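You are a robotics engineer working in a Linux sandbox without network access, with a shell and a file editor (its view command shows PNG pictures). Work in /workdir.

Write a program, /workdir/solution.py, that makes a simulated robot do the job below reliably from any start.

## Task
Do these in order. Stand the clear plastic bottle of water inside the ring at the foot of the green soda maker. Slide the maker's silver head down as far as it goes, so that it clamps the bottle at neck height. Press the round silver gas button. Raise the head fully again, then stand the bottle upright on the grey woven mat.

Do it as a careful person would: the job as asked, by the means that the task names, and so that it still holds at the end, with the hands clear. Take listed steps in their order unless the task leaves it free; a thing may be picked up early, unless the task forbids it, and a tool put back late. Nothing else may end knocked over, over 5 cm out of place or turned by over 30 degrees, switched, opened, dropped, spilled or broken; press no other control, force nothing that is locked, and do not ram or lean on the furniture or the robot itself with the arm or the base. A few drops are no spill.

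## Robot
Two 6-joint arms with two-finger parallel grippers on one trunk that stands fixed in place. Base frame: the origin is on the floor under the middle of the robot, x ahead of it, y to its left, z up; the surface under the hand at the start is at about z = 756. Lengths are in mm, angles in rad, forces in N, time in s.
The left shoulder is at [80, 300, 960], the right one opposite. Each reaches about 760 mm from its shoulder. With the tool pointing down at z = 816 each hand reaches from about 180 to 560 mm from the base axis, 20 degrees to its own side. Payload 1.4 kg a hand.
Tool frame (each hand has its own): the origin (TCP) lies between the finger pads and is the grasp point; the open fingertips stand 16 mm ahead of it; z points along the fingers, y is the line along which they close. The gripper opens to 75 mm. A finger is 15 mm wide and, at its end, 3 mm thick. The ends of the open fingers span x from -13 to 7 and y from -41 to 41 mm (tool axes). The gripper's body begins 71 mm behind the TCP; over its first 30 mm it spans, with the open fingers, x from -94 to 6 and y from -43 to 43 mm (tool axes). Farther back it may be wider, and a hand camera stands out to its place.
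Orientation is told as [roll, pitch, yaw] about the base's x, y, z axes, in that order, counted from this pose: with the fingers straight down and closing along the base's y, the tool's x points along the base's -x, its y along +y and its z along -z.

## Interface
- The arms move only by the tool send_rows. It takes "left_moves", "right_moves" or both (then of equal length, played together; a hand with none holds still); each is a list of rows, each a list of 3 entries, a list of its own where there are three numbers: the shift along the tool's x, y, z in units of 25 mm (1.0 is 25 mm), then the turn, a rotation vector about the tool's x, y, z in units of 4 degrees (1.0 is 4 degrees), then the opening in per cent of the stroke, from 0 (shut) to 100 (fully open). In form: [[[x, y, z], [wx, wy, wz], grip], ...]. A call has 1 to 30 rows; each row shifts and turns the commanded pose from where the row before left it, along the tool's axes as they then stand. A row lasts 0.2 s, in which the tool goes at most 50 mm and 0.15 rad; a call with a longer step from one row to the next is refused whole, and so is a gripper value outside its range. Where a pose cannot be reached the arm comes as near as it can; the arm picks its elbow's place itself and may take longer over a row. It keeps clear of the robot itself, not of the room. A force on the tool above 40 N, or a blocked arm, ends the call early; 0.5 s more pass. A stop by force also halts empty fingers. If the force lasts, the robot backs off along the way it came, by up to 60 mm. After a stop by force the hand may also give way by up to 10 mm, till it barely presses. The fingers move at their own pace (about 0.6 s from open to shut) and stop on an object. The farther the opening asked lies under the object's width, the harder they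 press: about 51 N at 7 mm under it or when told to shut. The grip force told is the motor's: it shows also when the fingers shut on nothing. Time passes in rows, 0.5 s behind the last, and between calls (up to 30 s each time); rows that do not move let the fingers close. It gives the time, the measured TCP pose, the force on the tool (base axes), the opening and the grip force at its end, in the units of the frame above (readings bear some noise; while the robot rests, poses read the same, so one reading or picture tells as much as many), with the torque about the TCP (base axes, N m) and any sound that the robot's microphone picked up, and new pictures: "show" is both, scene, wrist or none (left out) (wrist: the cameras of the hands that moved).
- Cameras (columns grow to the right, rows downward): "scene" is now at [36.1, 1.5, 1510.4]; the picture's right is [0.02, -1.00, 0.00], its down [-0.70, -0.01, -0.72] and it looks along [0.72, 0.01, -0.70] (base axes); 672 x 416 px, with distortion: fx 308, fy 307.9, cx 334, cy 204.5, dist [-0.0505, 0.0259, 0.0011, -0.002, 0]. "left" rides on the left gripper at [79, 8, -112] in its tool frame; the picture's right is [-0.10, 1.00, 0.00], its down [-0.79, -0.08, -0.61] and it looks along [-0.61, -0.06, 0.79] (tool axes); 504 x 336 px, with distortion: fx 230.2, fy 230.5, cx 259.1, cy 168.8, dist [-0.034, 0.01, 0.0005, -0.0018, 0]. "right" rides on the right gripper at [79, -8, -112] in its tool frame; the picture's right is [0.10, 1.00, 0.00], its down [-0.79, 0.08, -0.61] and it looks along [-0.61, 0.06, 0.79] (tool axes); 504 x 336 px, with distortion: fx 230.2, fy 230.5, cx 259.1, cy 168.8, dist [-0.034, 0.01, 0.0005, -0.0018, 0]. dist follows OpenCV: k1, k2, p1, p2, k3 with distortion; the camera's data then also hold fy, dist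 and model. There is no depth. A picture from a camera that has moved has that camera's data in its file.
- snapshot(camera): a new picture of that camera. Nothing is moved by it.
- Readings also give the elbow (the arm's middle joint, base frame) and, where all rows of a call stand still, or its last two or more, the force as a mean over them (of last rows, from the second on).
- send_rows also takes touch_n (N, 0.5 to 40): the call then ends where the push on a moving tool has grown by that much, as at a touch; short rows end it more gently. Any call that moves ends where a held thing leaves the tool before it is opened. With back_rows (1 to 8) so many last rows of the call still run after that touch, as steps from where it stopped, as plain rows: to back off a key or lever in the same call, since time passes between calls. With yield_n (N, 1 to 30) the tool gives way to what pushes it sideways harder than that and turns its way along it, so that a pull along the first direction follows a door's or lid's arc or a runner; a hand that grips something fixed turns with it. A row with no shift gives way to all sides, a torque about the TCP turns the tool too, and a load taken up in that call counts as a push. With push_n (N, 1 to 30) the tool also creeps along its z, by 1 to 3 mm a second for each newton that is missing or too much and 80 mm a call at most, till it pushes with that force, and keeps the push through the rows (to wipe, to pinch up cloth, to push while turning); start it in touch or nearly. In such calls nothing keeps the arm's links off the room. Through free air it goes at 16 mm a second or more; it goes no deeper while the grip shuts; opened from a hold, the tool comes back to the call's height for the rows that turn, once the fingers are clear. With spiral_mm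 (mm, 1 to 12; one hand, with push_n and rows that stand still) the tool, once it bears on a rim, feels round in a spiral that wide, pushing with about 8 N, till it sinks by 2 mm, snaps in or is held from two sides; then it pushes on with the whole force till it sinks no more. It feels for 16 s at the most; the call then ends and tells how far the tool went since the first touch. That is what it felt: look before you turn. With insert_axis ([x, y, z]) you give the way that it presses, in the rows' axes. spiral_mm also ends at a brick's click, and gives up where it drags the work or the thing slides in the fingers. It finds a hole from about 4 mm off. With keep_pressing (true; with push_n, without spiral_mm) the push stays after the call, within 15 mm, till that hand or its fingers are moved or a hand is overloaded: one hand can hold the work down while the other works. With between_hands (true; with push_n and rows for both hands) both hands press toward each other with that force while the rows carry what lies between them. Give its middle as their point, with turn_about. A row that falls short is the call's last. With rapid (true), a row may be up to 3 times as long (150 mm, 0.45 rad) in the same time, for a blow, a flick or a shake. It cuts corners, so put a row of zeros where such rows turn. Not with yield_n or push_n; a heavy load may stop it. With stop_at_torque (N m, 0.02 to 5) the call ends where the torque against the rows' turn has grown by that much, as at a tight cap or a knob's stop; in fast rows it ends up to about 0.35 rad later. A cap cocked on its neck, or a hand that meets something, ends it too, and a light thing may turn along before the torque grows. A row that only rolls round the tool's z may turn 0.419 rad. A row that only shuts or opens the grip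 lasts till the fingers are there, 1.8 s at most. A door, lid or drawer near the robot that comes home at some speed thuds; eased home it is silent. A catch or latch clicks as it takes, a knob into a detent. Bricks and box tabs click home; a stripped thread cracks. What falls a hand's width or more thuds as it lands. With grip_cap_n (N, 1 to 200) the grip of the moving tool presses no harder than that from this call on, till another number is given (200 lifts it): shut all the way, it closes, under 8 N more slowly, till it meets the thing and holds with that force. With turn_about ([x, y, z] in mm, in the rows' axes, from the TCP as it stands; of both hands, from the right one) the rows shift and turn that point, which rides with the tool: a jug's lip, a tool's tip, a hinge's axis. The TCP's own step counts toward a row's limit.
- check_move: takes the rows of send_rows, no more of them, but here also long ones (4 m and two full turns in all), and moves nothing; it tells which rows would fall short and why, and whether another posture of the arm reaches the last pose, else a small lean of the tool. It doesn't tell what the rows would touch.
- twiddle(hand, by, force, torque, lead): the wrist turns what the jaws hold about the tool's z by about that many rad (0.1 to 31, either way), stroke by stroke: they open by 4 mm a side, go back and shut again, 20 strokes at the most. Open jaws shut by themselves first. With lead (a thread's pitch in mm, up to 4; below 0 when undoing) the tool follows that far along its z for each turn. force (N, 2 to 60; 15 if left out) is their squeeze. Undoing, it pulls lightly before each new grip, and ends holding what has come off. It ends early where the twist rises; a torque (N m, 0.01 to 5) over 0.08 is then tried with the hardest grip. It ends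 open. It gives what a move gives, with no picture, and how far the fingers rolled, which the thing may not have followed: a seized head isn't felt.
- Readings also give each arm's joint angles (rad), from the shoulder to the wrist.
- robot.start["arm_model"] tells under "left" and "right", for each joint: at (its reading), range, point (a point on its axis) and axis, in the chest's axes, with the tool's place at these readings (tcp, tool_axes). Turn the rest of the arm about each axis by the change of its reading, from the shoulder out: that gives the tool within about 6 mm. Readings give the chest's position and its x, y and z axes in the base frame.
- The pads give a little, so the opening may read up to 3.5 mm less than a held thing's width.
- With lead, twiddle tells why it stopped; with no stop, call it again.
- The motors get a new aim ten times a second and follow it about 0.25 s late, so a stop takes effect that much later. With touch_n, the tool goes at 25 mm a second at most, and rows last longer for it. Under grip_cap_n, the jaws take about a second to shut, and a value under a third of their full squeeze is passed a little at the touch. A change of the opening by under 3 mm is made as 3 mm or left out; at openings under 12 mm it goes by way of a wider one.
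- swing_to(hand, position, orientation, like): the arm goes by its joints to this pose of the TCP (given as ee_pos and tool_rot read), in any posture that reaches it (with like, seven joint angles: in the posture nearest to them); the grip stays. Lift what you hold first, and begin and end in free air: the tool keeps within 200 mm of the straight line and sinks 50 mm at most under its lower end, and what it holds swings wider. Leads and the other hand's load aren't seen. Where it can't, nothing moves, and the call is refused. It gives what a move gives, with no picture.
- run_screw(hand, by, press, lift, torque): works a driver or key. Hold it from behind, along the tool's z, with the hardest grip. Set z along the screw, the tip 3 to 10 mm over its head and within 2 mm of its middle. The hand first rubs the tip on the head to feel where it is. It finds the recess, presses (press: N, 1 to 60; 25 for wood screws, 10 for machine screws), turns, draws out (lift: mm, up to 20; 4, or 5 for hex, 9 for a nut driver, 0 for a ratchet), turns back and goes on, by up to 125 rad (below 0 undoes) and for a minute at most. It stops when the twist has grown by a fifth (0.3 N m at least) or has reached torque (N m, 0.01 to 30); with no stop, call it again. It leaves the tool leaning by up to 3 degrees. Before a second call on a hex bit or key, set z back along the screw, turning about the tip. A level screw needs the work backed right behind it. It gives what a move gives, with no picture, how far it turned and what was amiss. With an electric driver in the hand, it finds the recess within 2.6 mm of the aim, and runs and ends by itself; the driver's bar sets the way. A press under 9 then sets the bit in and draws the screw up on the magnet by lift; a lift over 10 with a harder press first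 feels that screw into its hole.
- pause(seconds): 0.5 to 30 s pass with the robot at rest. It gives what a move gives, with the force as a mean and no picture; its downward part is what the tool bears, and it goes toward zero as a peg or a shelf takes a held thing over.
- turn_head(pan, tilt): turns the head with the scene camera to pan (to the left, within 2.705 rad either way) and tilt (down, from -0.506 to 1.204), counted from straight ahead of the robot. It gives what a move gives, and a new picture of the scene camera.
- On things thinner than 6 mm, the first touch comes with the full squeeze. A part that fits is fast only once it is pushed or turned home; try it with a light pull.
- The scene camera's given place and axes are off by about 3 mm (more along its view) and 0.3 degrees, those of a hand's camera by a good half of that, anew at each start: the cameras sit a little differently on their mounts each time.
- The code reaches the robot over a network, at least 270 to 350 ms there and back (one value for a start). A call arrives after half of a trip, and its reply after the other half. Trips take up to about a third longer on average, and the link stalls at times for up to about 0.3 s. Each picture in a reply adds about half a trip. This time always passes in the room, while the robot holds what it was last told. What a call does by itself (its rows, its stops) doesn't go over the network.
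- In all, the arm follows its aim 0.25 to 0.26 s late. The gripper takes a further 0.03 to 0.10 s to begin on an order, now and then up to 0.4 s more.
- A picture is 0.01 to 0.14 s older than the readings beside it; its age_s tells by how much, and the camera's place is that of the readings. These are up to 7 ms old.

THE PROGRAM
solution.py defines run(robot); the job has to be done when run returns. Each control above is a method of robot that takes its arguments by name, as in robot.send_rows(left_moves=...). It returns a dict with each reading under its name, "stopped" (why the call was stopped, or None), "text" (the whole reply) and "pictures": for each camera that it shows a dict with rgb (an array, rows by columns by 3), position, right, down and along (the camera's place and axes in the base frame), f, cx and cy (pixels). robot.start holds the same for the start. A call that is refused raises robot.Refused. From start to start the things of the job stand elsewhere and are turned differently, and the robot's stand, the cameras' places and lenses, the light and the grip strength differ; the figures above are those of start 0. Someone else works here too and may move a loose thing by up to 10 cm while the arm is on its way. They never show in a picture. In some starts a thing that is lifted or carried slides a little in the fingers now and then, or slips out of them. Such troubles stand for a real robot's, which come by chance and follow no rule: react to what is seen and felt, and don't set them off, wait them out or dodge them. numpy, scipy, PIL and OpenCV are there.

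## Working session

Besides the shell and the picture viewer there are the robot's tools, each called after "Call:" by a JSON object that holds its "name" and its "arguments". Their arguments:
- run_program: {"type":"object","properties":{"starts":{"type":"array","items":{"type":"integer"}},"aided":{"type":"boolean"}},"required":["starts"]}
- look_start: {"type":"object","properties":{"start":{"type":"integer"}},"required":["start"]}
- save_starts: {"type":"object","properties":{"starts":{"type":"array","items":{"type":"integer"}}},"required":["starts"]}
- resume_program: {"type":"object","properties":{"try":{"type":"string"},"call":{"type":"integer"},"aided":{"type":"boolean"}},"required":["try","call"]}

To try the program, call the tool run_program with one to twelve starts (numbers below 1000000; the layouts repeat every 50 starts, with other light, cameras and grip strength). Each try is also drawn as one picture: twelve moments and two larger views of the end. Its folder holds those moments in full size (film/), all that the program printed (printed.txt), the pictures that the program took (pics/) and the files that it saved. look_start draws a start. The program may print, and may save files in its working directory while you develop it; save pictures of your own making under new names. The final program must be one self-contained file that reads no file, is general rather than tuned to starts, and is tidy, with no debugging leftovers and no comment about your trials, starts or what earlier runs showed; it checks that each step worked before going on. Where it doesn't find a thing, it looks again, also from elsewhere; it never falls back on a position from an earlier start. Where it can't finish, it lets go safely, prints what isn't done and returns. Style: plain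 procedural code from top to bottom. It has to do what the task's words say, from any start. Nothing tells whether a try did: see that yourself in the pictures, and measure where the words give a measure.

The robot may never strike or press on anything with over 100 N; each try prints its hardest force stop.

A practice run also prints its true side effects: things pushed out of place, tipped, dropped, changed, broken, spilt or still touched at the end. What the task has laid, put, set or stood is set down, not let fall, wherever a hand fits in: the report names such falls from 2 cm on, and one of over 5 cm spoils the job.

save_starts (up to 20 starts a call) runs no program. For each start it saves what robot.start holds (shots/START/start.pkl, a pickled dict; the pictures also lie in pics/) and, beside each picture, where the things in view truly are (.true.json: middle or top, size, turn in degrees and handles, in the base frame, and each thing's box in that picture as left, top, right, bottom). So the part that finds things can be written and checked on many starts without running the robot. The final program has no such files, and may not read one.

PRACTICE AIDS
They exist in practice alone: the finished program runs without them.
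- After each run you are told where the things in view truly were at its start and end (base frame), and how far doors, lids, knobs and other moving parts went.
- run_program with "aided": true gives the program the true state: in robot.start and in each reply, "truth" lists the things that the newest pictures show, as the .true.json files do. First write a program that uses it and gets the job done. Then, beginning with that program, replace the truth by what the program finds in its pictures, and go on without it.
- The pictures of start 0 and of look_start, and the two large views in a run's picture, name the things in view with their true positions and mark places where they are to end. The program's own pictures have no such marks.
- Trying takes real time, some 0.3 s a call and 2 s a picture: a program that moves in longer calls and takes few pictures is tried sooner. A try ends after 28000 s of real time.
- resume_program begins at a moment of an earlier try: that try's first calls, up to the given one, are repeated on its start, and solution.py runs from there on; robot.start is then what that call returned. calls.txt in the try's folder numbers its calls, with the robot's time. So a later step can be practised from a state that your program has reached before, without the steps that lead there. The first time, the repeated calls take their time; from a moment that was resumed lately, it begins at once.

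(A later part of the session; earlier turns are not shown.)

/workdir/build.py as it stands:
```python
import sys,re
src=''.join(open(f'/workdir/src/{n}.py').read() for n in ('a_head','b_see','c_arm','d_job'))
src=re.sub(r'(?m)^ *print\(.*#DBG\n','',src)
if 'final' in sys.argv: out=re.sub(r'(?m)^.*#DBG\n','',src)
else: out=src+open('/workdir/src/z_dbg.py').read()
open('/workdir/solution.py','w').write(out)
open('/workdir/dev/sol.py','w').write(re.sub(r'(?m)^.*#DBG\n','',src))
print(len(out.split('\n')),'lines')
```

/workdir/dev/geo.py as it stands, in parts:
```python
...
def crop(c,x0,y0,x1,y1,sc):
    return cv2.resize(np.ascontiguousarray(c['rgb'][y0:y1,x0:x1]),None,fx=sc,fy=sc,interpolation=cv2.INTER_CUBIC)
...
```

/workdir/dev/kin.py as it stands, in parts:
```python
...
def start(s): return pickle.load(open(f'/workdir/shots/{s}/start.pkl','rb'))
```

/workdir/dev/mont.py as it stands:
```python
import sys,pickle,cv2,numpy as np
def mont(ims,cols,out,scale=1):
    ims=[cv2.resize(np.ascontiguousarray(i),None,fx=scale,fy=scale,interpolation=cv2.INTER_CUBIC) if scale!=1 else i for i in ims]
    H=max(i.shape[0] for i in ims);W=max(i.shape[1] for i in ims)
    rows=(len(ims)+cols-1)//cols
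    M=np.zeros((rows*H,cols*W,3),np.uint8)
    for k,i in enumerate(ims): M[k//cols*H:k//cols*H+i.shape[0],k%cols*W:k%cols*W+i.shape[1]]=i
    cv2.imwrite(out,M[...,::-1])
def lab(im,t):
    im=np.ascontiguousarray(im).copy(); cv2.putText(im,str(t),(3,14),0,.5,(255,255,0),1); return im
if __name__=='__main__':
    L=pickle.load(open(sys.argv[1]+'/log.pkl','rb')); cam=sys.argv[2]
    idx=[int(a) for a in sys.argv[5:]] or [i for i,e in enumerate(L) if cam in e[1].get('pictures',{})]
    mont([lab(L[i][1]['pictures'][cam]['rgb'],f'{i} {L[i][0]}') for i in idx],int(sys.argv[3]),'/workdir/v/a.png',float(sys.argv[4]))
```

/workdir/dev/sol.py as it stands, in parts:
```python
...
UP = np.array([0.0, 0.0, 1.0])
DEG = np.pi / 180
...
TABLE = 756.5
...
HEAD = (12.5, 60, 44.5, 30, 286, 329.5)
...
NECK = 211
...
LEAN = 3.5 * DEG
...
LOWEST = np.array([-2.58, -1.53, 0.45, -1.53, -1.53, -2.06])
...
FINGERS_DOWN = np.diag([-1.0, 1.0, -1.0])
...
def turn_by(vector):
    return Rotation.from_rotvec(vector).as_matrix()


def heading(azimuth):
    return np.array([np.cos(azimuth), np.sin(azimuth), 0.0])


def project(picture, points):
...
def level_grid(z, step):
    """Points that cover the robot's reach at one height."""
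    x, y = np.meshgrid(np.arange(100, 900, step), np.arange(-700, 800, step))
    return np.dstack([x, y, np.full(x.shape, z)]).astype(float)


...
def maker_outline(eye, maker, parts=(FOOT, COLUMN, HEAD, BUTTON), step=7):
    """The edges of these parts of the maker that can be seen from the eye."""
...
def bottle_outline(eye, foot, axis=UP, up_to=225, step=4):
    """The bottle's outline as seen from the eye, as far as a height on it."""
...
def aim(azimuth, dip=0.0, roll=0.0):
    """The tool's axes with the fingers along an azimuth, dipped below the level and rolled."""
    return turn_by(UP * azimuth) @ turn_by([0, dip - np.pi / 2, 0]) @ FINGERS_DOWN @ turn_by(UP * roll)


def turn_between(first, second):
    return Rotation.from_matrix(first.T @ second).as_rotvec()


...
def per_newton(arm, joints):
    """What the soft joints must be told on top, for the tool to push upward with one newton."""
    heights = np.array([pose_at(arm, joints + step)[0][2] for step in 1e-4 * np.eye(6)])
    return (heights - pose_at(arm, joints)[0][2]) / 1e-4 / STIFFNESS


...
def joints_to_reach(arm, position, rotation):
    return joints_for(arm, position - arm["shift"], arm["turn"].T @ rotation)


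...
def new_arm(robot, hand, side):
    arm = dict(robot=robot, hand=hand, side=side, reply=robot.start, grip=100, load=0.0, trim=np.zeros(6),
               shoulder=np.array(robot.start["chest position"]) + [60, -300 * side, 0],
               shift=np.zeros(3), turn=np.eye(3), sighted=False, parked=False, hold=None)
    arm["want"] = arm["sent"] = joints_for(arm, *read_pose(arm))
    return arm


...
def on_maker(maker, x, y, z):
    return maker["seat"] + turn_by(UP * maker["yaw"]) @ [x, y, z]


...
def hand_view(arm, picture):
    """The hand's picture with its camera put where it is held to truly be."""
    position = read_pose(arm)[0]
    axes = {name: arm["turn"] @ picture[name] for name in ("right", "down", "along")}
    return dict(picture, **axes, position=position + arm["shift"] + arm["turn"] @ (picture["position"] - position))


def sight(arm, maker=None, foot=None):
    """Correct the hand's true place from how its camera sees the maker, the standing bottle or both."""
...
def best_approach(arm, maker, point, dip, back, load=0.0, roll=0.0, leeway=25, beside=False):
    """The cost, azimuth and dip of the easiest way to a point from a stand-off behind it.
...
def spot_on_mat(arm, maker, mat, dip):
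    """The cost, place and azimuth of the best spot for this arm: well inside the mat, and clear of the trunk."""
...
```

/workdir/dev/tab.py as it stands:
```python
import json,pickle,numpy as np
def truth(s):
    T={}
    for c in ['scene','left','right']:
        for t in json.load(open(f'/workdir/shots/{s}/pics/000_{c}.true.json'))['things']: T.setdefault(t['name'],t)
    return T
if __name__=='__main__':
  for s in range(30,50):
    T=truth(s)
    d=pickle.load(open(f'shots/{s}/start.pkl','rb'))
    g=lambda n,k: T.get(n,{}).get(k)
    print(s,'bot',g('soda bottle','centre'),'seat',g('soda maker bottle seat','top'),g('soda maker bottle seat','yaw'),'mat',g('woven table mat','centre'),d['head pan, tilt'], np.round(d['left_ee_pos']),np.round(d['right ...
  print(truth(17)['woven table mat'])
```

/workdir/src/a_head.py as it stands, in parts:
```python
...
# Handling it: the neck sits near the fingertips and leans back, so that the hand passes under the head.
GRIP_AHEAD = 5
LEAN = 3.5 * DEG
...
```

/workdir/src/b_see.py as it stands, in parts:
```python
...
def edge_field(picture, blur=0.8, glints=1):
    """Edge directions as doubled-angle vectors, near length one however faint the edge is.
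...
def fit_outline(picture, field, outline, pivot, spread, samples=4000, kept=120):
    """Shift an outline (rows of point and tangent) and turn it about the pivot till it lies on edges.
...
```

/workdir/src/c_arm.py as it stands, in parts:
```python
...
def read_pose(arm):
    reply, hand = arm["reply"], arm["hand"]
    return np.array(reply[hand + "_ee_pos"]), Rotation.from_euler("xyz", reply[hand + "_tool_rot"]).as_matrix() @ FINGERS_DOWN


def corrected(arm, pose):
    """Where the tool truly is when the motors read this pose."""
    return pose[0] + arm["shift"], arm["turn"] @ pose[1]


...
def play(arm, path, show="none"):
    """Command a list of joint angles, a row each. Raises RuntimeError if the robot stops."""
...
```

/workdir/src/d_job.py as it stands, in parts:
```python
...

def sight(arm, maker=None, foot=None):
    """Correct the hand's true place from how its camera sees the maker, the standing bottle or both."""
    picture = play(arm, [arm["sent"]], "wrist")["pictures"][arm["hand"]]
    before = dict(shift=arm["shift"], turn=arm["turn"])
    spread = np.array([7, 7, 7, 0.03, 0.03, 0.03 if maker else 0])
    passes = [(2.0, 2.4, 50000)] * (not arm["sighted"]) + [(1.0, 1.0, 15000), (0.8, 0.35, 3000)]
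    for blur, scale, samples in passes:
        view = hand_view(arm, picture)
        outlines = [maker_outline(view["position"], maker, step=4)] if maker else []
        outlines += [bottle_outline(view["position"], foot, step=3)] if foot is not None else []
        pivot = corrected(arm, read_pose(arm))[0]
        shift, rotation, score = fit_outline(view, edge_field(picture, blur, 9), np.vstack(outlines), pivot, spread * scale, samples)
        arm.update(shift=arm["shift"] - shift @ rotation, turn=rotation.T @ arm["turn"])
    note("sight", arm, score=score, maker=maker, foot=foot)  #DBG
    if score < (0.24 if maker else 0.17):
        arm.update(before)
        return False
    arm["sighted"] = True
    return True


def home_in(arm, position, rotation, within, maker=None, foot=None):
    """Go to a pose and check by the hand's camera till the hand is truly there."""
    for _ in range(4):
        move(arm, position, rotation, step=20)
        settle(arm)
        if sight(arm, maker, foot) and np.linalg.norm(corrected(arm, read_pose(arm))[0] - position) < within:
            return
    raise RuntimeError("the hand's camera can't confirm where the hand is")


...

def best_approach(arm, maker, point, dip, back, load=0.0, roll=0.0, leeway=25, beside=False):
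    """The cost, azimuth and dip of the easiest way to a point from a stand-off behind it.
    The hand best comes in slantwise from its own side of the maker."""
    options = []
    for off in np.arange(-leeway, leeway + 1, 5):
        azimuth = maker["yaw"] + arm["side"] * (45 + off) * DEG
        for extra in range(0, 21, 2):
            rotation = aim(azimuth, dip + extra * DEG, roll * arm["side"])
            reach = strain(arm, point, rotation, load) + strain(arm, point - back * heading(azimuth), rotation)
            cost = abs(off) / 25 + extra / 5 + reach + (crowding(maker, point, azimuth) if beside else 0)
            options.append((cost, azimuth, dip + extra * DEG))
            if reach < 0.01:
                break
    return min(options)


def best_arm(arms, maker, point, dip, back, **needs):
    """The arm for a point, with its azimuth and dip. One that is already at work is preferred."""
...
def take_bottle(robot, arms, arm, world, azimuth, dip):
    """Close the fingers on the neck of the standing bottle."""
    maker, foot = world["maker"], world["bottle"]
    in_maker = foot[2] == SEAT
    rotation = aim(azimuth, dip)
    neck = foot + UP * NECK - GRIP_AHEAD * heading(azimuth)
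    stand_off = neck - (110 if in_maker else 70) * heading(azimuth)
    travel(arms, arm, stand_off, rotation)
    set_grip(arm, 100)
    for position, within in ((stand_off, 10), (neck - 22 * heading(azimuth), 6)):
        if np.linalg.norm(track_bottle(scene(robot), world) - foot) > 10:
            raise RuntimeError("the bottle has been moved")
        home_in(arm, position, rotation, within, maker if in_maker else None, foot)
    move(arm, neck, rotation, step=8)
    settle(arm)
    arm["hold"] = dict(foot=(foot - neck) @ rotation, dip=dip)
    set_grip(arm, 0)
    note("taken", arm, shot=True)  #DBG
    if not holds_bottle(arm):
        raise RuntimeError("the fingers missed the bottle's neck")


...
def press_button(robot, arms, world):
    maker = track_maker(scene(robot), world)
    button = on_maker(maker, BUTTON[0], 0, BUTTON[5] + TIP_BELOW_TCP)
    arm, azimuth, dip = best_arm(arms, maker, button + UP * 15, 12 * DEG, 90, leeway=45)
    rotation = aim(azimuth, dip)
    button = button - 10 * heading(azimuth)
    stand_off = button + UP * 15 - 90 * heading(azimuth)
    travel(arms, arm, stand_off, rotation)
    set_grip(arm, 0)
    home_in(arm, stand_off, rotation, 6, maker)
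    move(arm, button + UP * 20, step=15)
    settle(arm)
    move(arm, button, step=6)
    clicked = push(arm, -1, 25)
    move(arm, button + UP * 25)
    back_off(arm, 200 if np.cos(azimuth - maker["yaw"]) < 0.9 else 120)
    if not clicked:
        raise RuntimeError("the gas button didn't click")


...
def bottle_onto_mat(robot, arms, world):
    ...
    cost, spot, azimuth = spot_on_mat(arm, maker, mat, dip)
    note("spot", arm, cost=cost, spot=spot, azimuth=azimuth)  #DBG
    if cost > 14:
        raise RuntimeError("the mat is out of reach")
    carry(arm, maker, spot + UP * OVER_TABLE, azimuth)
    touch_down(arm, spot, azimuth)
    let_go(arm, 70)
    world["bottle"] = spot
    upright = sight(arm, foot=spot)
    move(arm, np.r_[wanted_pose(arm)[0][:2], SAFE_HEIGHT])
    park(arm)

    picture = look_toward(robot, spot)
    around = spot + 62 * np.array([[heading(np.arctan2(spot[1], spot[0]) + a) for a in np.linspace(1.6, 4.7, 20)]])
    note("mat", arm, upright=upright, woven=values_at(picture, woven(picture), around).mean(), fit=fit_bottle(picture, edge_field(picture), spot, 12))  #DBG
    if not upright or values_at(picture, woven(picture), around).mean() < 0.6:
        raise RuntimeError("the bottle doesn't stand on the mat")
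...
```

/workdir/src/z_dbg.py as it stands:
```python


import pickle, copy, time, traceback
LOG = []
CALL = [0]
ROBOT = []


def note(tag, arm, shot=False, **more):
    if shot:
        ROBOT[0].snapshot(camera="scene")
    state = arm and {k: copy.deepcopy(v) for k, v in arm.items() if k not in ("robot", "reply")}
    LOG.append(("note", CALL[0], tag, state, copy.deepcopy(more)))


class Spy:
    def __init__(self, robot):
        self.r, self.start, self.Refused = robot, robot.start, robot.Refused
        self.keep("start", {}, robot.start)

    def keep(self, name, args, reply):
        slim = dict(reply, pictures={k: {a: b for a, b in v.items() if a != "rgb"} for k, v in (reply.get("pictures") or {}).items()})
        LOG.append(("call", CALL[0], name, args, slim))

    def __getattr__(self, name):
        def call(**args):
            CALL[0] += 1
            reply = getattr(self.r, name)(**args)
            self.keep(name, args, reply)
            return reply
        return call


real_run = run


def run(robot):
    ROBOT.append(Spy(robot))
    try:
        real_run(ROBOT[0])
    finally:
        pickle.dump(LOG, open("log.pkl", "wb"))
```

```bash
cd /workdir/dev; cat > s2.py <<'E'
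from sol import *
from tab import truth
import pickle,sys
np.set_printoptions(precision=0,suppress=True)
tilt=float(sys.argv[1])
for s in range(50):
    T=truth(s); st=pickle.load(open(f'../shots/{s}/start.pkl','rb'))
    class R: start=st
    arms=[new_arm(R,'right',1),new_arm(R,'left',-1)]; arms[1]['parked']=True
    se=T['soda maker bottle seat']; m=dict(seat=np.array(se['top']),yaw=(se['yaw']+90)*DEG,drop=0); foot=np.array(T['soda bottle']['centre'])-[0,0,112]
    for a in arms: a['turn']=turn_by(heading(m['yaw']+np.pi/2+.3*a['side'])*tilt*DEG)
    o=[]
    def P(name,*a,**k):
        r=[best_approach(arm,m,*a,**k) for arm in arms]; i=int(r[1][0]+2<r[0][0]); c,az,d=r[i]
        o.append(f"{name}{'RL'[i]} {c:.1f} {(az-m['yaw'])/DEG:.0f}/{d/DEG:.0f}"); return az,d
    P('face',on_maker(m,0,0,HEAD[5]+15),10*DEG,130)
    az,d=P('pick',foot+UP*NECK,0,70,load=6.2,leeway=45,beside=True)
    P('in',m['seat']+UP*NECK,d-LEAN,140,load=6.2)
    P('down',on_maker(m,10,0,340),12*DEG,60)
    P('btn',on_maker(m,118,0,402),12*DEG,90,leeway=45)
    az,d=P('fork',on_maker(m,30,0,250),-3*DEG,110,roll=np.pi/2)
    q=joints_to_reach(arms[0],on_maker(m,30,-30,300),aim(az,d,np.pi/2)); o.append('maxN %.0f'%((LOWEST[3]-q[3])/per_newton(arms[0],q)[3]))
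    az,d=P('out',m['seat']+UP*NECK,-4*DEG,110,load=6.2)
    C=np.ascontiguousarray(np.array(T['woven table mat']['corners'],np.float32)[:,:2]); G=level_grid(TABLE+3,4).reshape(-1,3)
    mask=cv2.fillConvexPoly(np.zeros(level_grid(0,4).shape[:2],np.uint8),np.round((C-[100,-700])/4).astype(np.int32),1); dep=4*cv2.distanceTransform(np.pad(mask,1),cv2.DIST_L2,5)[1:-1,1:-1].ravel()
    if s%5==2:
        c,sp,az=spot_on_mat(arms[0],m,(G[dep>55],dep[dep>55]),d); o.append(f"mat {c:.1f} {(sp-m['seat'])[:2]} az{(az-m['yaw'])/DEG:.0f} in{cv2.pointPolygonTest(C,(sp[0],sp[1]),True):.0f}")
    if len(sys.argv)<3 or s%5==2: print(s,*o)
E
python s2.py 0; python s2.py 5 x
```

```text
0 faceR 0.0 45/10 pickR 0.0 45/0 inR 0.0 45/-4 downR 0.0 45/12 btnR 0.0 45/12 forkR 0.0 45/-3 maxN 38 outR 0.0 45/-4
1 faceR 0.0 45/10 pickR 0.0 45/0 inR 0.0 45/-4 downR 0.0 45/12 btnR 0.0 45/12 forkR 0.0 45/-3 maxN 42 outR 0.0 45/-4
2 faceR 0.0 45/10 pickR 0.6 60/0 inR 0.0 45/-4 downR 0.0 45/12 btnR 0.0 45/12 forkR 0.0 45/-3 maxN 38 outR 0.0 45/-4 mat 1.2 [ 28. 238.] az44 in133
3 faceR 0.0 45/10 pickR 0.0 45/0 inR 0.0 45/-4 downR 0.0 45/12 btnR 13.3 30/12 forkR 0.0 45/-3 maxN 42 outR 0.0 45/-4
4 faceR 0.0 45/10 pickR 0.0 45/0 inR 0.0 45/-4 downR 0.0 45/12 btnR 0.0 45/12 forkR 0.0 45/-3 maxN 42 outR 0.0 45/-4
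5 faceR 0.0 45/10 pickR 0.6 60/0 inR 0.0 45/-4 downR 0.0 45/12 btnR 0.0 45/12 forkR 0.0 45/-3 maxN 38 outR 0.0 45/-4
6 faceR 0.0 45/10 pickR 0.2 40/0 inR 0.0 45/-4 downR 0.0 45/12 btnR 0.0 45/12 forkR 0.0 45/-3 maxN 38 outR 0.0 45/-4
7 faceR 0.0 45/10 pickR 0.0 45/0 inR 0.0 45/-4 downR 0.0 45/12 btnR 0.0 45/12 forkR 0.0 45/-3 maxN 38 outR 0.0 45/-4 mat 1.2 [ 28. 238.] az44 in133
8 faceR 0.0 45/10 pickR 0.6 45/2 inR 0.0 45/-2 downR 0.0 45/12 btnR 0.0 45/12 forkR 0.0 45/-3 maxN 36 outR 0.0 45/-4
9 faceR 0.0 45/10 pickR 0.2 40/0 inR 0.0 45/-4 downR 0.0 45/12 btnR 11.9 30/12 forkR 0.0 45/-3 maxN 44 outR 0.0 45/-4
10 faceR 0.0 45/10 pickR 0.0 45/0 inR 0.0 45/-4 downR 0.0 45/12 btnR 0.1 45/12 forkR 0.0 45/-3 maxN 37 outR 0.0 45/-4
11 faceR 0.0 45/10 pickR 0.0 45/0 inR 0.0 45/-4 downR 0.0 45/12 btnR 1.0 20/12 forkR 0.0 45/-3 maxN 47 outR 0.0 45/-4
12 faceR 0.0 45/10 pickR 0.0 45/0 inR 0.0 45/-4 downR 0.0 45/12 btnR 11.9 30/12 forkR 0.0 45/-3 maxN 44 outR 0.0 45/-4 mat 1.4 [ 38. 234.] az41 in127
13 faceR 0.0 45/10 pickR 0.6 40/2 inR 0.0 45/-2 downR 0.0 45/12 btnR 0.0 45/12 forkR 0.0 45/-3 maxN 38 outR 0.0 45/-4
14 faceR 0.0 45/10 pickR 0.6 60/0 inR 0.0 45/-4 downR 0.0 45/12 btnR 0.0 45/12 forkR 0.0 45/-3 maxN 36 outR 0.0 45/-4
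15 faceR 0.0 45/10 pickR 0.0 45/0 inR 0.0 45/-4 downR 0.0 45/12 btnR 11.9 30/12 forkR 0.0 45/-3 maxN 44 outR 0.0 45/-4
16 faceR 0.0 45/10 pickR 0.0 45/0 inR 0.0 45/-4 downR 0.0 45/12 btnR 12.0 30/12 forkR 0.0 45/-3 maxN 44 outR 0.0 45/-4
17 faceL 0.0 -45/10 pickR 0.0 45/0 inR 0.0 45/-4 downL 0.0 -45/12 btnL 0.0 -45/12 forkR 0.6 30/-3 maxN 68 outR 0.0 45/-4 mat 4.3 [-160.  119.] az30 in95
18 faceR 0.0 45/10 pickR 0.0 45/0 inR 0.0 45/-4 downR 0.0 45/12 btnR 11.9 30/12 forkR 0.0 45/-3 maxN 44 outR 0.0 45/-4
19 faceR 0.0 45/10 pickR 0.4 35/0 inR 0.0 45/-4 downR 0.0 45/12 btnR 0.0 45/12 forkR 0.0 45/-3 maxN 42 outR 0.0 45/-4
20 faceR 0.0 45/10 pickR 0.0 45/0 inR 0.0 45/-4 downR 0.0 45/12 btnR 0.0 45/12 forkR 0.0 45/-3 maxN 38 outR 0.0 45/-4
21 faceR 0.0 45/10 pickR 1.2 35/4 inR 0.0 45/0 downR 0.0 45/12 btnR 0.0 45/12 forkR 0.0 45/-3 maxN 38 outR 0.0 45/-4
22 faceR 0.0 45/10 pickR 0.4 35/0 inR 0.0 45/-4 downR 0.0 45/12 btnR 0.0 45/12 forkR 0.0 45/-3 maxN 38 outR 0.0 45/-4 mat 1.2 [ 28. 238.] az44 in133
23 faceR 0.0 45/10 pickR 0.0 45/0 inR 0.0 45/-4 downR 0.0 45/12 btnR 11.9 30/12 forkR 0.0 45/-3 maxN 44 outR 0.0 45/-4
24 faceR 0.0 45/10 pickR 0.0 45/0 inR 0.0 45/-4 downR 0.0 45/12 btnR 0.0 45/12 forkR 0.0 45/-3 maxN 38 outR 0.0 45/-4
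25 faceR 0.0 45/10 pickR 0.0 45/0 inR 0.0 45/-4 downR 0.0 45/12 btnR 0.0 45/12 forkR 0.0 45/-3 maxN 38 outR 0.0 45/-4
26 faceR 0.0 45/10 pickR 0.6 60/0 inR 0.0 45/-4 downR 0.0 45/12 btnR 0.0 45/12 forkR 0.0 45/-3 maxN 38 outR 0.0 45/-4
27 faceR 0.0 45/10 pickR 0.0 45/0 inR 0.0 45/-4 downR 0.0 45/12 btnR 11.9 30/12 forkR 0.0 45/-3 maxN 44 outR 0.0 45/-4 mat 1.4 [ 38. 234.] az41 in127
28 faceR 0.0 45/10 pickR 0.0 45/0 inR 0.0 45/-4 downR 0.0 45/12 btnR 0.0 45/12 forkR 0.0 45/-3 maxN 36 outR 0.0 45/-4
29 faceR 0.0 45/10 pickR 0.2 50/0 inR 0.0 45/-4 downR 0.0 45/12 btnR 1.0 20/12 forkR 0.0 45/-3 maxN 48 outR 0.0 45/-4
30 faceR 0.0 45/10 pickR 0.0 45/0 inR 0.0 45/-4 downR 0.0 45/12 btnR 11.9 30/12 forkR 0.0 45/-3 maxN 44 outR 0.0 45/-4
31 faceR 0.0 45/10 pickR 0.0 45/0 inR 0.0 45/-4 downR 0.0 45/12 btnR 0.0 45/12 forkR 0.0 45/-3 maxN 42 outR 0.0 45/-4
32 faceR 0.0 45/10 pickR 1.4 55/4 inR 0.0 45/0 downR 0.0 45/12 btnR 0.0 45/12 forkR 0.0 45/-3 maxN 38 outR 0.0 45/-4 mat 1.2 [ 28. 238.] az44 in133
33 faceR 0.0 45/10 pickR 0.4 55/0 inR 0.0 45/-4 downR 0.0 45/12 btnR 0.0 45/12 forkR 0.0 45/-3 maxN 36 outR 0.0 45/-4
34 faceR 0.0 45/10 pickR 0.2 40/0 inR 0.0 45/-4 downR 0.0 45/12 btnR 11.9 30/12 forkR 0.0 45/-3 maxN 44 outR 0.0 45/-4
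35 faceR 0.0 45/10 pickR 0.2 40/0 inR 0.0 45/-4 downR 0.0 45/12 btnR 0.0 45/12 forkR 0.0 45/-3 maxN 38 outR 0.0 45/-4
36 faceR 0.0 45/10 pickR 0.8 25/0 inR 0.0 45/-4 downR 0.0 45/12 btnR 0.0 45/12 forkR 0.0 45/-3 maxN 42 outR 0.0 45/-4
37 faceR 0.0 45/10 pickR 0.0 45/0 inR 0.0 45/-4 downR 0.0 45/12 btnR 0.0 45/12 forkR 0.0 45/-3 maxN 36 outR 0.0 45/-4 mat 1.2 [ 24. 236.] az47 in131
38 faceR 0.0 45/10 pickR 0.4 35/0 inR 0.0 45/-4 downR 0.0 45/12 btnR 11.9 30/12 forkR 0.0 45/-3 maxN 44 outR 0.0 45/-4
39 faceR 0.0 45/10 pickR 0.0 45/0 inR 0.0 45/-4 downR 0.0 45/12 btnR 1.0 20/12 forkR 0.0 45/-3 maxN 48 outR 0.0 45/-4
40 faceR 0.0 45/10 pickR 0.0 45/0 inR 0.0 45/-4 downR 0.0 45/12 btnR 13.3 30/12 forkR 0.0 45/-3 maxN 42 outR 0.0 45/-4
41 faceR 0.0 45/10 pickR 0.2 40/0 inR 0.0 45/-4 downR 0.0 45/12 btnR 0.0 45/12 forkR 0.0 45/-3 maxN 42 outR 0.0 45/-4
42 faceR 0.0 45/10 pickR 1.3 40/4 inR 0.0 45/0 downR 0.0 45/12 btnR 0.0 45/12 forkR 0.0 45/-3 maxN 36 outR 0.0 45/-4 mat 1.2 [ 24. 236.] az47 in131
43 faceR 0.0 45/10 pickR 1.0 30/2 inR 0.0 45/-2 downR 0.0 45/12 btnR 0.0 45/12 forkR 0.0 45/-3 maxN 38 outR 0.0 45/-4
44 faceR 0.0 45/10 pickR 0.0 45/0 inR 0.0 45/-4 downR 0.0 45/12 btnR 0.0 45/12 forkR 0.0 45/-3 maxN 38 outR 0.0 45/-4
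45 faceR 0.0 45/10 pickR 1.6 25/4 inR 0.0 45/0 downR 0.0 45/12 btnR 0.0 45/12 forkR 0.0 45/-3 maxN 42 outR 0.0 45/-4
46 faceR 0.0 45/10 pickR 0.0 45/0 inR 0.0 45/-4 downR 0.0 45/12 btnR 0.0 45/12 forkR 0.0 45/-3 maxN 38 outR 0.0 45/-4
47 faceR 0.0 45/10 pickR 0.0 45/0 inR 0.0 45/-4 downR 0.0 45/12 btnR 11.9 30/12 forkR 0.0 45/-3 maxN 44 outR 0.0 45/-4 mat 1.4 [ 38. 234.] az41 in127
48 faceR 0.0 45/10 pickR 0.6 30/0 inR 0.0 45/-4 downR 0.0 45/12 btnR 0.0 45/12 forkR 0.0 45/-3 maxN 38 outR 0.0 45/-4
49 faceR 0.0 45/10 pickR 0.0 45/0 inR 0.0 45/-4 downR 0.0 45/12 btnR 0.0 45/12 forkR 0.0 45/-3 maxN 42 outR 0.0 45/-4
2 faceR 0.0 45/10 pickR 1.4 60/4 inR 0.0 45/0 downR 0.0 45/12 btnR 0.0 45/12 forkR 0.4 45/-1 maxN 33 outR 0.8 45/0 mat 1.2 [ 28. 238.] az44 in133
7 faceR 0.0 45/10 pickR 0.8 45/4 inR 0.0 45/0 downR 0.0 45/12 btnR 0.0 45/12 forkR 0.4 45/-1 maxN 33 outR 0.8 45/0 mat 1.2 [ 28. 238.] az44 in133
12 faceR 0.0 45/10 pickR 0.8 45/4 inR 0.0 45/0 downR 0.0 45/12 btnR 0.4 35/12 forkR 0.0 45/-3 maxN 35 outR 0.4 45/-2 mat 1.4 [ 38. 234.] az41 in127
17 faceR 0.8 25/10 pickR 0.0 45/0 inR 0.0 45/-4 downL 0.0 -45/12 btnL 0.0 -45/12 forkR 0.6 30/-3 maxN 60 outR 0.0 45/-4 mat 4.3 [-160.  119.] az45 in95
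22 faceR 0.0 45/10 pickR 1.2 35/4 inR 0.0 45/0 downR 0.0 45/12 btnR 0.0 45/12 forkR 0.4 45/-1 maxN 33 outR 0.8 45/0 mat 1.2 [ 28. 238.] az44 in133
27 faceR 0.0 45/10 pickR 0.4 45/2 inR 0.4 45/0 downR 0.0 45/12 btnR 0.4 35/12 forkR 0.0 45/-3 maxN 35 outR 0.4 45/-2 mat 1.4 [ 38. 234.] az41 in127
32 faceR 0.0 45/10 pickL 0.0 -45/0 inR 0.8 45/0 downR 0.0 45/12 btnR 0.0 45/12 forkR 0.4 45/-1 maxN 33 outR 0.8 45/0 mat 1.2 [ 28. 238.] az44 in133
37 faceR 0.0 45/10 pickR 0.6 50/2 inR 0.4 45/0 downR 0.0 45/12 btnR 0.0 45/12 forkR 0.2 50/-3 maxN 31 outR 0.8 45/0 mat 1.2 [ 24. 236.] az47 in131
42 faceR 0.0 45/10 pickL 0.0 -45/0 inR 0.8 45/0 downR 0.0 45/12 btnR 0.0 45/12 forkR 0.2 50/-3 maxN 31 outR 0.8 45/0 mat 1.2 [ 24. 236.] az47 in131
47 faceR 0.0 45/10 pickR 0.8 45/4 inR 0.0 45/0 downR 0.0 45/12 btnR 0.4 35/12 forkR 0.0 45/-3 maxN 35 outR 0.4 45/-2 mat 1.4 [ 38. 234.] az41 in127
```

```bash
cd /workdir/dev; cat > s3.py <<'E'
import sol,pickle,time
from sol import *
np.set_printoptions(precision=1,suppress=True,linewidth=200)
G=pickle.load(open('gt12.pkl','rb'))
sc=[]
f0=sol.fit_outline
def f(*a,**k):
    r=f0(*a,**k); sc.append(round(float(r[2]),2)); return r
sol.fit_outline=f
def euler(R): return Rotation.from_matrix(R@FINGERS_DOWN).as_euler('xyz')
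for s in sorted({k[0] for k in G}):
    arm=dict(hand='right',shift=np.zeros(3),turn=np.eye(3),sighted=False,sent=0); o=[]
    for t in('maker','stand','near'):
        if (s,t) not in G: continue
        c,e,p,R,pt,Rt,m,b,_=G[s,t]; arm['reply']={'right_ee_pos':p,'right_tool_rot':euler(R)}
        sol.play=lambda *a:{'pictures':{'right':c}}; sc.clear(); t0=time.time()
        ok=sight(arm,dict(seat=m[:3],yaw=m[3],drop=.8)) if t=='maker' else sight(arm,None,b)
        o.append(f"{t} {sc} sh{arm['shift']} d{p+arm['shift']-pt} r{turn_between(Rt,arm['turn']@R)/DEG} {time.time()-t0:.0f}s|")
    print(s,*o)
E
python s3.py
```

```text
1 maker [0.43, 0.42, 0.4] sh[  4.8   3.5 -16.1] d[-2.   2.  -0.1] r[ 0.7 -0.   0.3] 1s| stand [0.52, 0.52] sh[ 10.2   3.1 -11.2] d[2.4 2.6 5.1] r[1.1 2.8 0.5] 0s| near [0.47, 0.44] sh[ 10.6  -0.6 -15.7] d[2.2 1.2 2.4] r[1.  1.2 0.6] 0s|
2 maker [0.37, 0.45, 0.44] sh[-23.6   4.5  13. ] d[-0.5  2.1  0.4] r[ 0.6  0.1 -0.3] 1s| stand [0.23, 0.22] sh[-22.2   1.8  11.1] d[-0.2 -0.2  4.7] r[ 0.1 -0.1  0.4] 0s| near [0.28, 0.26] sh[-16.8   1.4   9.5] d[2.4 2.5 2.4] r[ 0.8  1.3 -0.2] 0s|
3 maker [0.44, 0.43, 0.41] sh[ 2.1  5.1 -9.4] d[-1.5  1.3 -0.3] r[ 0.5 -0.1  0.2] 1s| stand [0.36, 0.34] sh[ 4.1 -0.3 -6.7] d[-3.   3.3  0.8] r[1.7 1.9 0.9] 0s| near [0.38, 0.35] sh[ 7.5  1.1 -7. ] d[0.7 0.6 1.8] r[1.3 2.7 1. ] 0s|
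8 maker [0.44, 0.41, 0.4] sh[-11.    3.5   6.8] d[-0.6 -1.4 -0.5] r[-0.1 -0.1  0.1] 1s| stand [0.36, 0.35] sh[-2.2  6.7 10.7] d[6.7 6.7 7.7] r[0.9 3.1 0.7] 0s| near [0.36, 0.33] sh[-4.   2.1  6.2] d[4.  5.4 5.7] r[1.2 2.  0.4] 0s|
9 maker [0.45, 0.41, 0.38] sh[-2.3 -0.1 -3.1] d[0.4 6.9 4.8] r[1.7 1.2 0.7] 1s| stand [0.27, 0.25] sh[ 2.   0.8 -1. ] d[8.7 7.1 8.9] r[1.1 2.4 0.1] 0s| near [0.3, 0.28] sh[ 0.6 -2.2 -3.9] d[2.8 3.5 4.5] r[1.1 1.4 0.1] 0s|
11 maker [0.42, 0.41, 0.4] sh[  8.1   0.8 -15.6] d[ 0.3 -0.   0.1] r[0.1 0.  0.1] 1s| stand [0.3, 0.29] sh[ 11.9  -1.4 -16. ] d[-0.1  2.9  2.7] r[ 1.5  1.1 -0.2] 0s| near [0.35, 0.34] sh[ 12.   -1.8 -17.5] d[ 2.6  0.9 -1. ] r[1.1 3.6 0.6] 0s|
17 maker [0.45, 0.43, 0.41] sh[  9.7  -9.1 -25.4] d[-0.5 -0.1 -0.3] r[ 0.1 -0.2  0.2] 1s| stand [0.37, 0.38] sh[  9.8  -6.  -14.8] d[0.6 4.8 4.9] r[ 0.   1.4 -0.4] 0s| near [0.38, 0.35] sh[ 10.1  -8.5 -19.3] d[0.6 2.2 2.5] r[0.  0.9 0.2] 0s|
29 maker [0.33, 0.36, 0.35] sh[ 22.8   0.2 -43.9] d[  0.6  -1.2 -39.7] r[-0.   3.3  2.1] 2s| stand [0.39, 0.4] sh[ 28.3   2.6 -28.6] d[ 13.2  -2.  -31.4] r[-0.7  8.7  6.7] 0s| near [0.14, 0.13] sh[ 28.3   2.6 -28.6] d[ 7.4  5.6 -7.3] r[-0.5  4.3  2.6] 0s|
32 maker [0.44, 0.46, 0.46] sh[-15.    3.3   7.1] d[-1.7  0.3 -0.1] r[ 0.3  0.1 -0.1] 1s| stand [0.28, 0.28] sh[-11.7   2.9   6.3] d[3.6 5.9 5.5] r[1.  1.7 0.3] 0s| near [0.35, 0.33] sh[-10.3   1.6   5.5] d[2.4 3.  3.5] r[ 0.8  3.1 -0.7] 0s|
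36 maker [0.41, 0.41, 0.38] sh[-15.4   1.5   8.2] d[-1.2  1.   0.4] r[ 0.4  0.3 -0. ] 1s| stand [0.36, 0.36] sh[-9.1  3.8  7.4] d[8.1 5.4 6. ] r[ 0.1  1.5 -0.4] 0s| near [0.38, 0.36] sh[-9.4  1.9  7.8] d[8.1 5.2 6.4] r[ 0.2  1.4 -0.2] 0s|
42 maker [0.46, 0.43, 0.41] sh[ 1.9  6.5 -3. ] d[ 3.  -0.9 -2.8] r[-0.4 -1.1 -0.8] 2s| stand [0.35, 0.35] sh[8.1 7.3 5.9] d[7.7 9.5 8.9] r[1.4 2.5 0.2] 0s| near [0.43, 0.4] sh[8.3 5.5 2.5] d[3.6 2.2 2.1] r[1.1 2.  0.9] 0s|
45 maker [0.43, 0.43, 0.42] sh[  7.1   0.1 -15. ] d[-1.2  1.2  0.2] r[0.6 0.  0.1] 1s| stand [0.34, 0.36] sh[11.8  6.4 -6.6] d[6.7 3.4 1.8] r[ 0.3 -1.  -0.9] 0s| near [0.4, 0.37] sh[13.4  4.6 -8.2] d[4.8 2.7 5.9] r[ 0.6  0.9 -0.3] 0s|
```

```bash
cd /workdir/dev; cat > s4.py <<'E'
import sol,pickle,time,sys
from sol import *
from mont import mont,lab
from geo import crop
def dots(im,c,P,sc=1,org=(0,0),col=(255,255,0)):
    P=P[(P-c['position'])@c['along']>30]
    for u in (project(c,P)-org+.5)*sc-.5:
        if abs(u).max()<3000: cv2.circle(im,tuple(np.round(u*16).astype(int).tolist()),12,col,-1,cv2.LINE_AA,4)
G=pickle.load(open('gt12.pkl','rb'))
def euler(R): return Rotation.from_matrix(R@FINGERS_DOWN).as_euler('xyz')
ims=[]
for s in (8,36,29):
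    arm=dict(hand='right',shift=np.zeros(3),turn=np.eye(3),sighted=False,sent=0); o=[]
    for t in('maker','stand','near'):
        c,e,p,R,pt,Rt,m,b,_=G[s,t]; arm['reply']={'right_ee_pos':p,'right_tool_rot':euler(R)}; M=dict(seat=m[:3],yaw=m[3],drop=.8)
        sol.play=lambda *a:{'pictures':{'right':c}}
        ok=sight(arm,M) if t=='maker' else sight(arm,None,b)
        v=hand_view(arm,c); im=crop(c,110,0,430,240,2)
        dots(im,v,maker_outline(v['position'],M,step=8)[:,:3],2,(110,0),(0,255,255))
        if t!='maker': dots(im,v,bottle_outline(v['position'],b,step=6)[:,:3],2,(110,0))
        ims.append(lab(im[::-1,::-1],f'{s} {t}'))
mont(ims,3,'../v/a.png')
E
python s4.py
```

```text
(no output)
```

View /workdir/v/a.png

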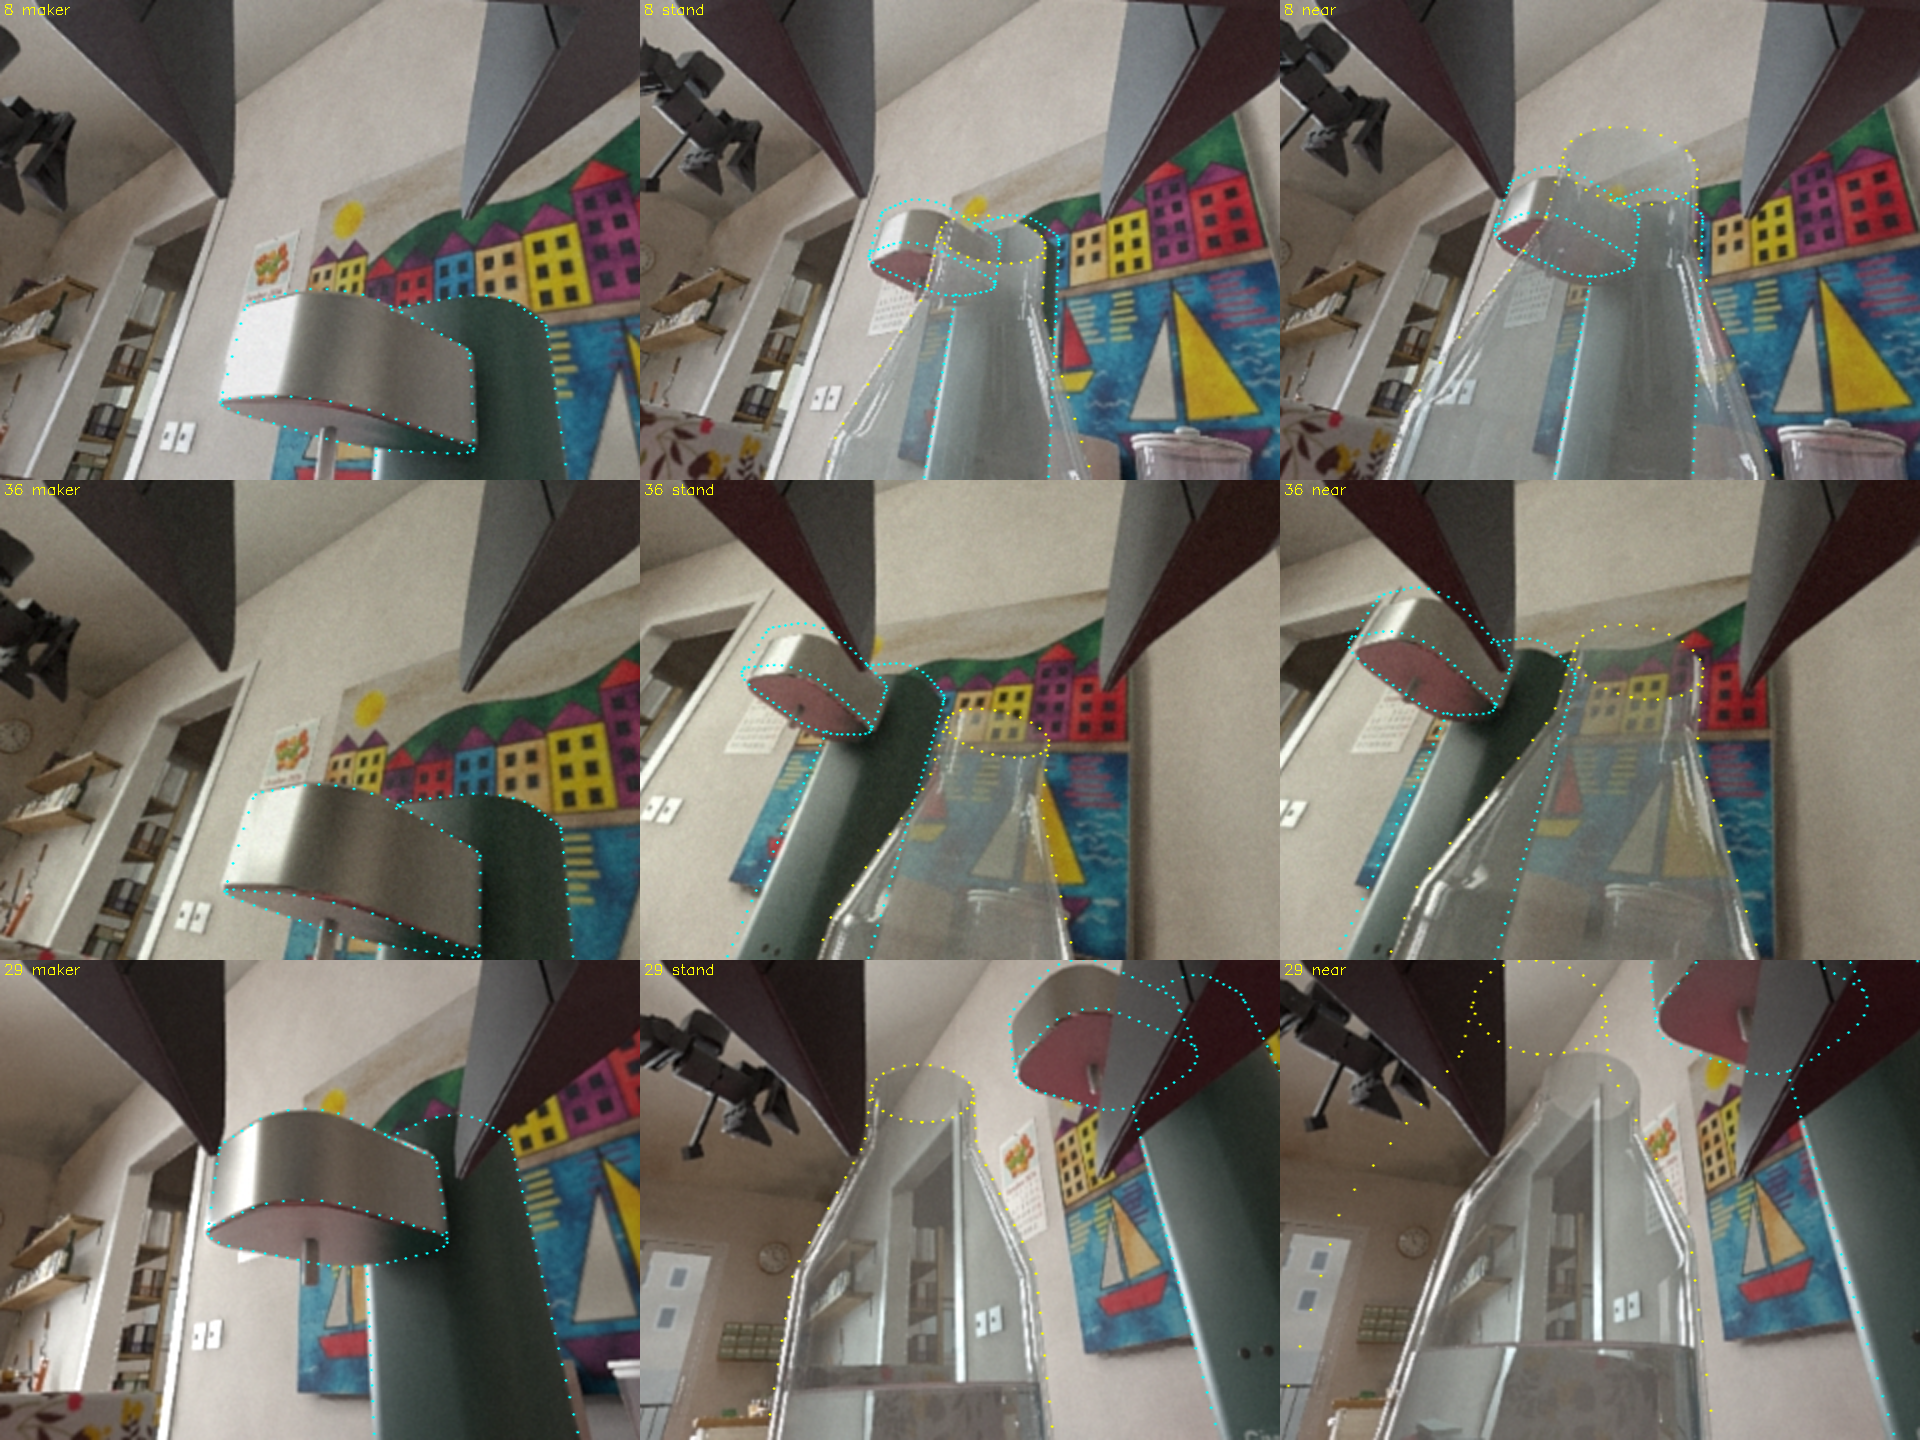

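```bash
cd /workdir; python - <<'E'
s=open('src/d_job.py').read()
i=s.index('def sight'); j=s.index('def home_in')
s=s[:i]+'''def sight(arm, maker, foot=None):
    """Correct the hand's true place from how its camera sees the maker and the standing bottle.
    The first sighting searches widely. The bottle has the last word on the shift."""
    picture = play(arm, [arm["sent"]], "wrist")["pictures"][arm["hand"]]
    before = dict(shift=arm["shift"], turn=arm["turn"])
    passes = [(2.0, 18, 0.07, 60000)] * (not arm["sighted"]) + [(1.0, 7, 0.03, 15000), (0.8, 2.5, 0.01, 3000)]
    for blur, reach, angle, samples in passes + [(0.8, 3, 0, 2000)] * (foot is not None):
        view = hand_view(arm, picture)
        outlines = [maker_outline(view["position"], maker, step=5)] if angle else []
        outlines += [bottle_outline(view["position"], foot, step=2)] if foot is not None else []
        shift, rotation, score = fit_outline(view, edge_field(picture, blur, 9), np.vstack(outlines),
                                             corrected(arm, read_pose(arm))[0], [reach] * 3 + [angle] * 3, samples)
        arm.update(shift=arm["shift"] - shift @ rotation, turn=rotation.T @ arm["turn"])
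    note("sight", arm, score=score, maker=maker, foot=foot)  #DBG
    if score < (0.24 if foot is None else 0.17):
        arm.update(before)
        return False
    arm["sighted"] = True
    return True


'''+s[j:]
s=s.replace('def home_in(arm, position, rotation, within, maker=None, foot=None)','def home_in(arm, position, rotation, within, maker, foot=None)')
s=s.replace('within, maker if in_maker else None, foot)','within, maker, foot)').replace('sight(arm, foot=spot)','sight(arm, maker, spot)')
s=s.replace('''        for extra in range(0, 21, 2):
''','''        for extra in sorted(range(-lower, 21, 2), key=abs):
''').replace('abs(off) / 25 + extra / 5','abs(off) / 25 + abs(extra) / 5').replace('leeway=25, beside=False):','leeway=25, lower=0, beside=False):').replace('90, leeway=45)','90, leeway=45, lower=10)')
s=s.replace('''    button = button - 10 * heading(azimuth)
''','''    button = button - 18 * heading(azimuth)
''').replace('best_arm(arms, maker, button + UP * 15, 12 * DEG','best_arm(arms, maker, button + UP * 15 - 15 * heading(maker["yaw"]), 12 * DEG')
open('src/d_job.py','w').write(s)
E
python build.py; cd dev; sed -i "s/ok=sight(arm,dict(seat=m\[:3\],yaw=m\[3\],drop=.8)) if t=='maker' else sight(arm,None,b)/ok=sight(arm,dict(seat=m[:3]+(0 if t=='maker' else np.array([-2,2.5,0])),yaw=m[3],drop=.8),None if t=='maker' else b)/" s3.py; python s3.py | sed 's/.*| stand/stand/'
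```

```text
1016 lines
stand [0.39, 0.38, 0.46] sh[ 11.1   1.4 -14.2] d[3.3 0.9 2.1] r[-0.9  0.4  0.1] 1s| near [0.35, 0.33, 0.43] sh[ 10.4  -0.9 -16.4] d[2.  1.  1.8] r[-0.8  0.6  0.6] 1s|
stand [0.3, 0.3, 0.21] sh[-22.2   0.2  11.6] d[-0.2 -1.8  5.1] r[-0.7  1.   0. ] 1s| near [0.26, 0.24, 0.22] sh[-17.6  -0.6   8.1] d[1.6 0.4 1. ] r[-0.9 -0.2 -0.3] 1s|
stand [0.32, 0.31, 0.29] sh[  3.8  -2.5 -10.4] d[-3.3  1.1 -2.8] r[ 0.  -0.2  0.5] 1s| near [0.33, 0.31, 0.33] sh[ 7.3  1.  -7.7] d[0.6 0.4 1. ] r[-0.6  0.2 -0.1] 1s|
stand [0.31, 0.29, 0.3] sh[-10.1  -2.2   1.6] d[-1.2 -2.2 -1.5] r[-0.6  0.   0.1] 1s| near [0.3, 0.27, 0.31] sh[-5.5  0.6  4.2] d[2.5 3.9 3.7] r[-0.3  0.3 -0.3] 1s|
stand [0.27, 0.25, 0.22] sh[-0.4 -3.1 -6.5] d[6.2 3.2 3.4] r[-0.6 -0.  -0.3] 1s| near [0.28, 0.25, 0.26] sh[-0.6 -3.3 -5.5] d[1.6 2.4 3. ] r[-0.4  0.4 -0. ] 1s|
stand [0.33, 0.32, 0.28] sh[ 12.3  -3.6 -18.1] d[0.2 0.7 0.5] r[-0.5  0.2 -0.1] 1s| near [0.31, 0.29, 0.29] sh[ 12.   -2.7 -20.4] d[ 2.6  0.  -3.9] r[-1.2 -0.6 -0.1] 1s|
stand [0.32, 0.32, 0.37] sh[ 10.1  -7.4 -17. ] d[1.  3.4 2.6] r[-0.3  0.4 -0.2] 1s| near [0.31, 0.29, 0.34] sh[ 10.3  -8.7 -19.5] d[0.8 2.  2.3] r[-0.5  0.7  0.2] 1s|
stand [0.27, 0.27, 0.39] sh[ 28.8   1.7 -29.9] d[ 13.7  -2.9 -32.7] r[-1.5  8.2  6.9] 1s| near [0.16, 0.16, 0.1] sh[ 28.8   1.7 -29.9] d[ 7.8  4.7 -8.6] r[-1.4  3.8  2.7] 1s|
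stand [0.31, 0.31, 0.28] sh[-12.5  -3.3   1.4] d[ 2.8 -0.4  0.6] r[-0.7 -0.1 -0. ] 1s| near [0.35, 0.33, 0.3] sh[-11.3  -0.2   3.8] d[1.3 1.2 1.8] r[-0.7  0.1 -0.3] 1s|
stand [0.33, 0.32, 0.33] sh[-11.9   0.7   3.9] d[5.4 2.2 2.4] r[-0.8 -0.1 -0.2] 1s| near [0.31, 0.28, 0.3] sh[-11.8   0.7   6.1] d[5.7 3.9 4.6] r[-0.8 -0.2 -0.6] 1s|
stand [0.29, 0.29, 0.31] sh[5.7 3.  0.9] d[5.4 5.3 3.9] r[-0.4  0.2 -0.1] 1s| near [0.32, 0.3, 0.37] sh[ 5.9  3.  -0.6] d[ 1.2 -0.2 -1. ] r[-0.5 -0.   0.6] 1s|
stand [0.31, 0.33, 0.3] sh[12.8  6.  -5.7] d[7.7 3.  2.7] r[-0.3 -0.3 -0.4] 1s| near [0.34, 0.32, 0.34] sh[  9.9   2.2 -12.9] d[1.2 0.2 1.1] r[-0.6  0.2 -0.1] 1s|
```

```bash
cd /workdir; sed -i 's/^GRIP_AHEAD = 5/GRIP_AHEAD = 3/' src/a_head.py; python build.py; wc -l src/*.py
```

```text
1016 lines
   49 src/a_head.py
  254 src/b_see.py
  215 src/c_arm.py
  457 src/d_job.py
   42 src/z_dbg.py
 1017 total
```

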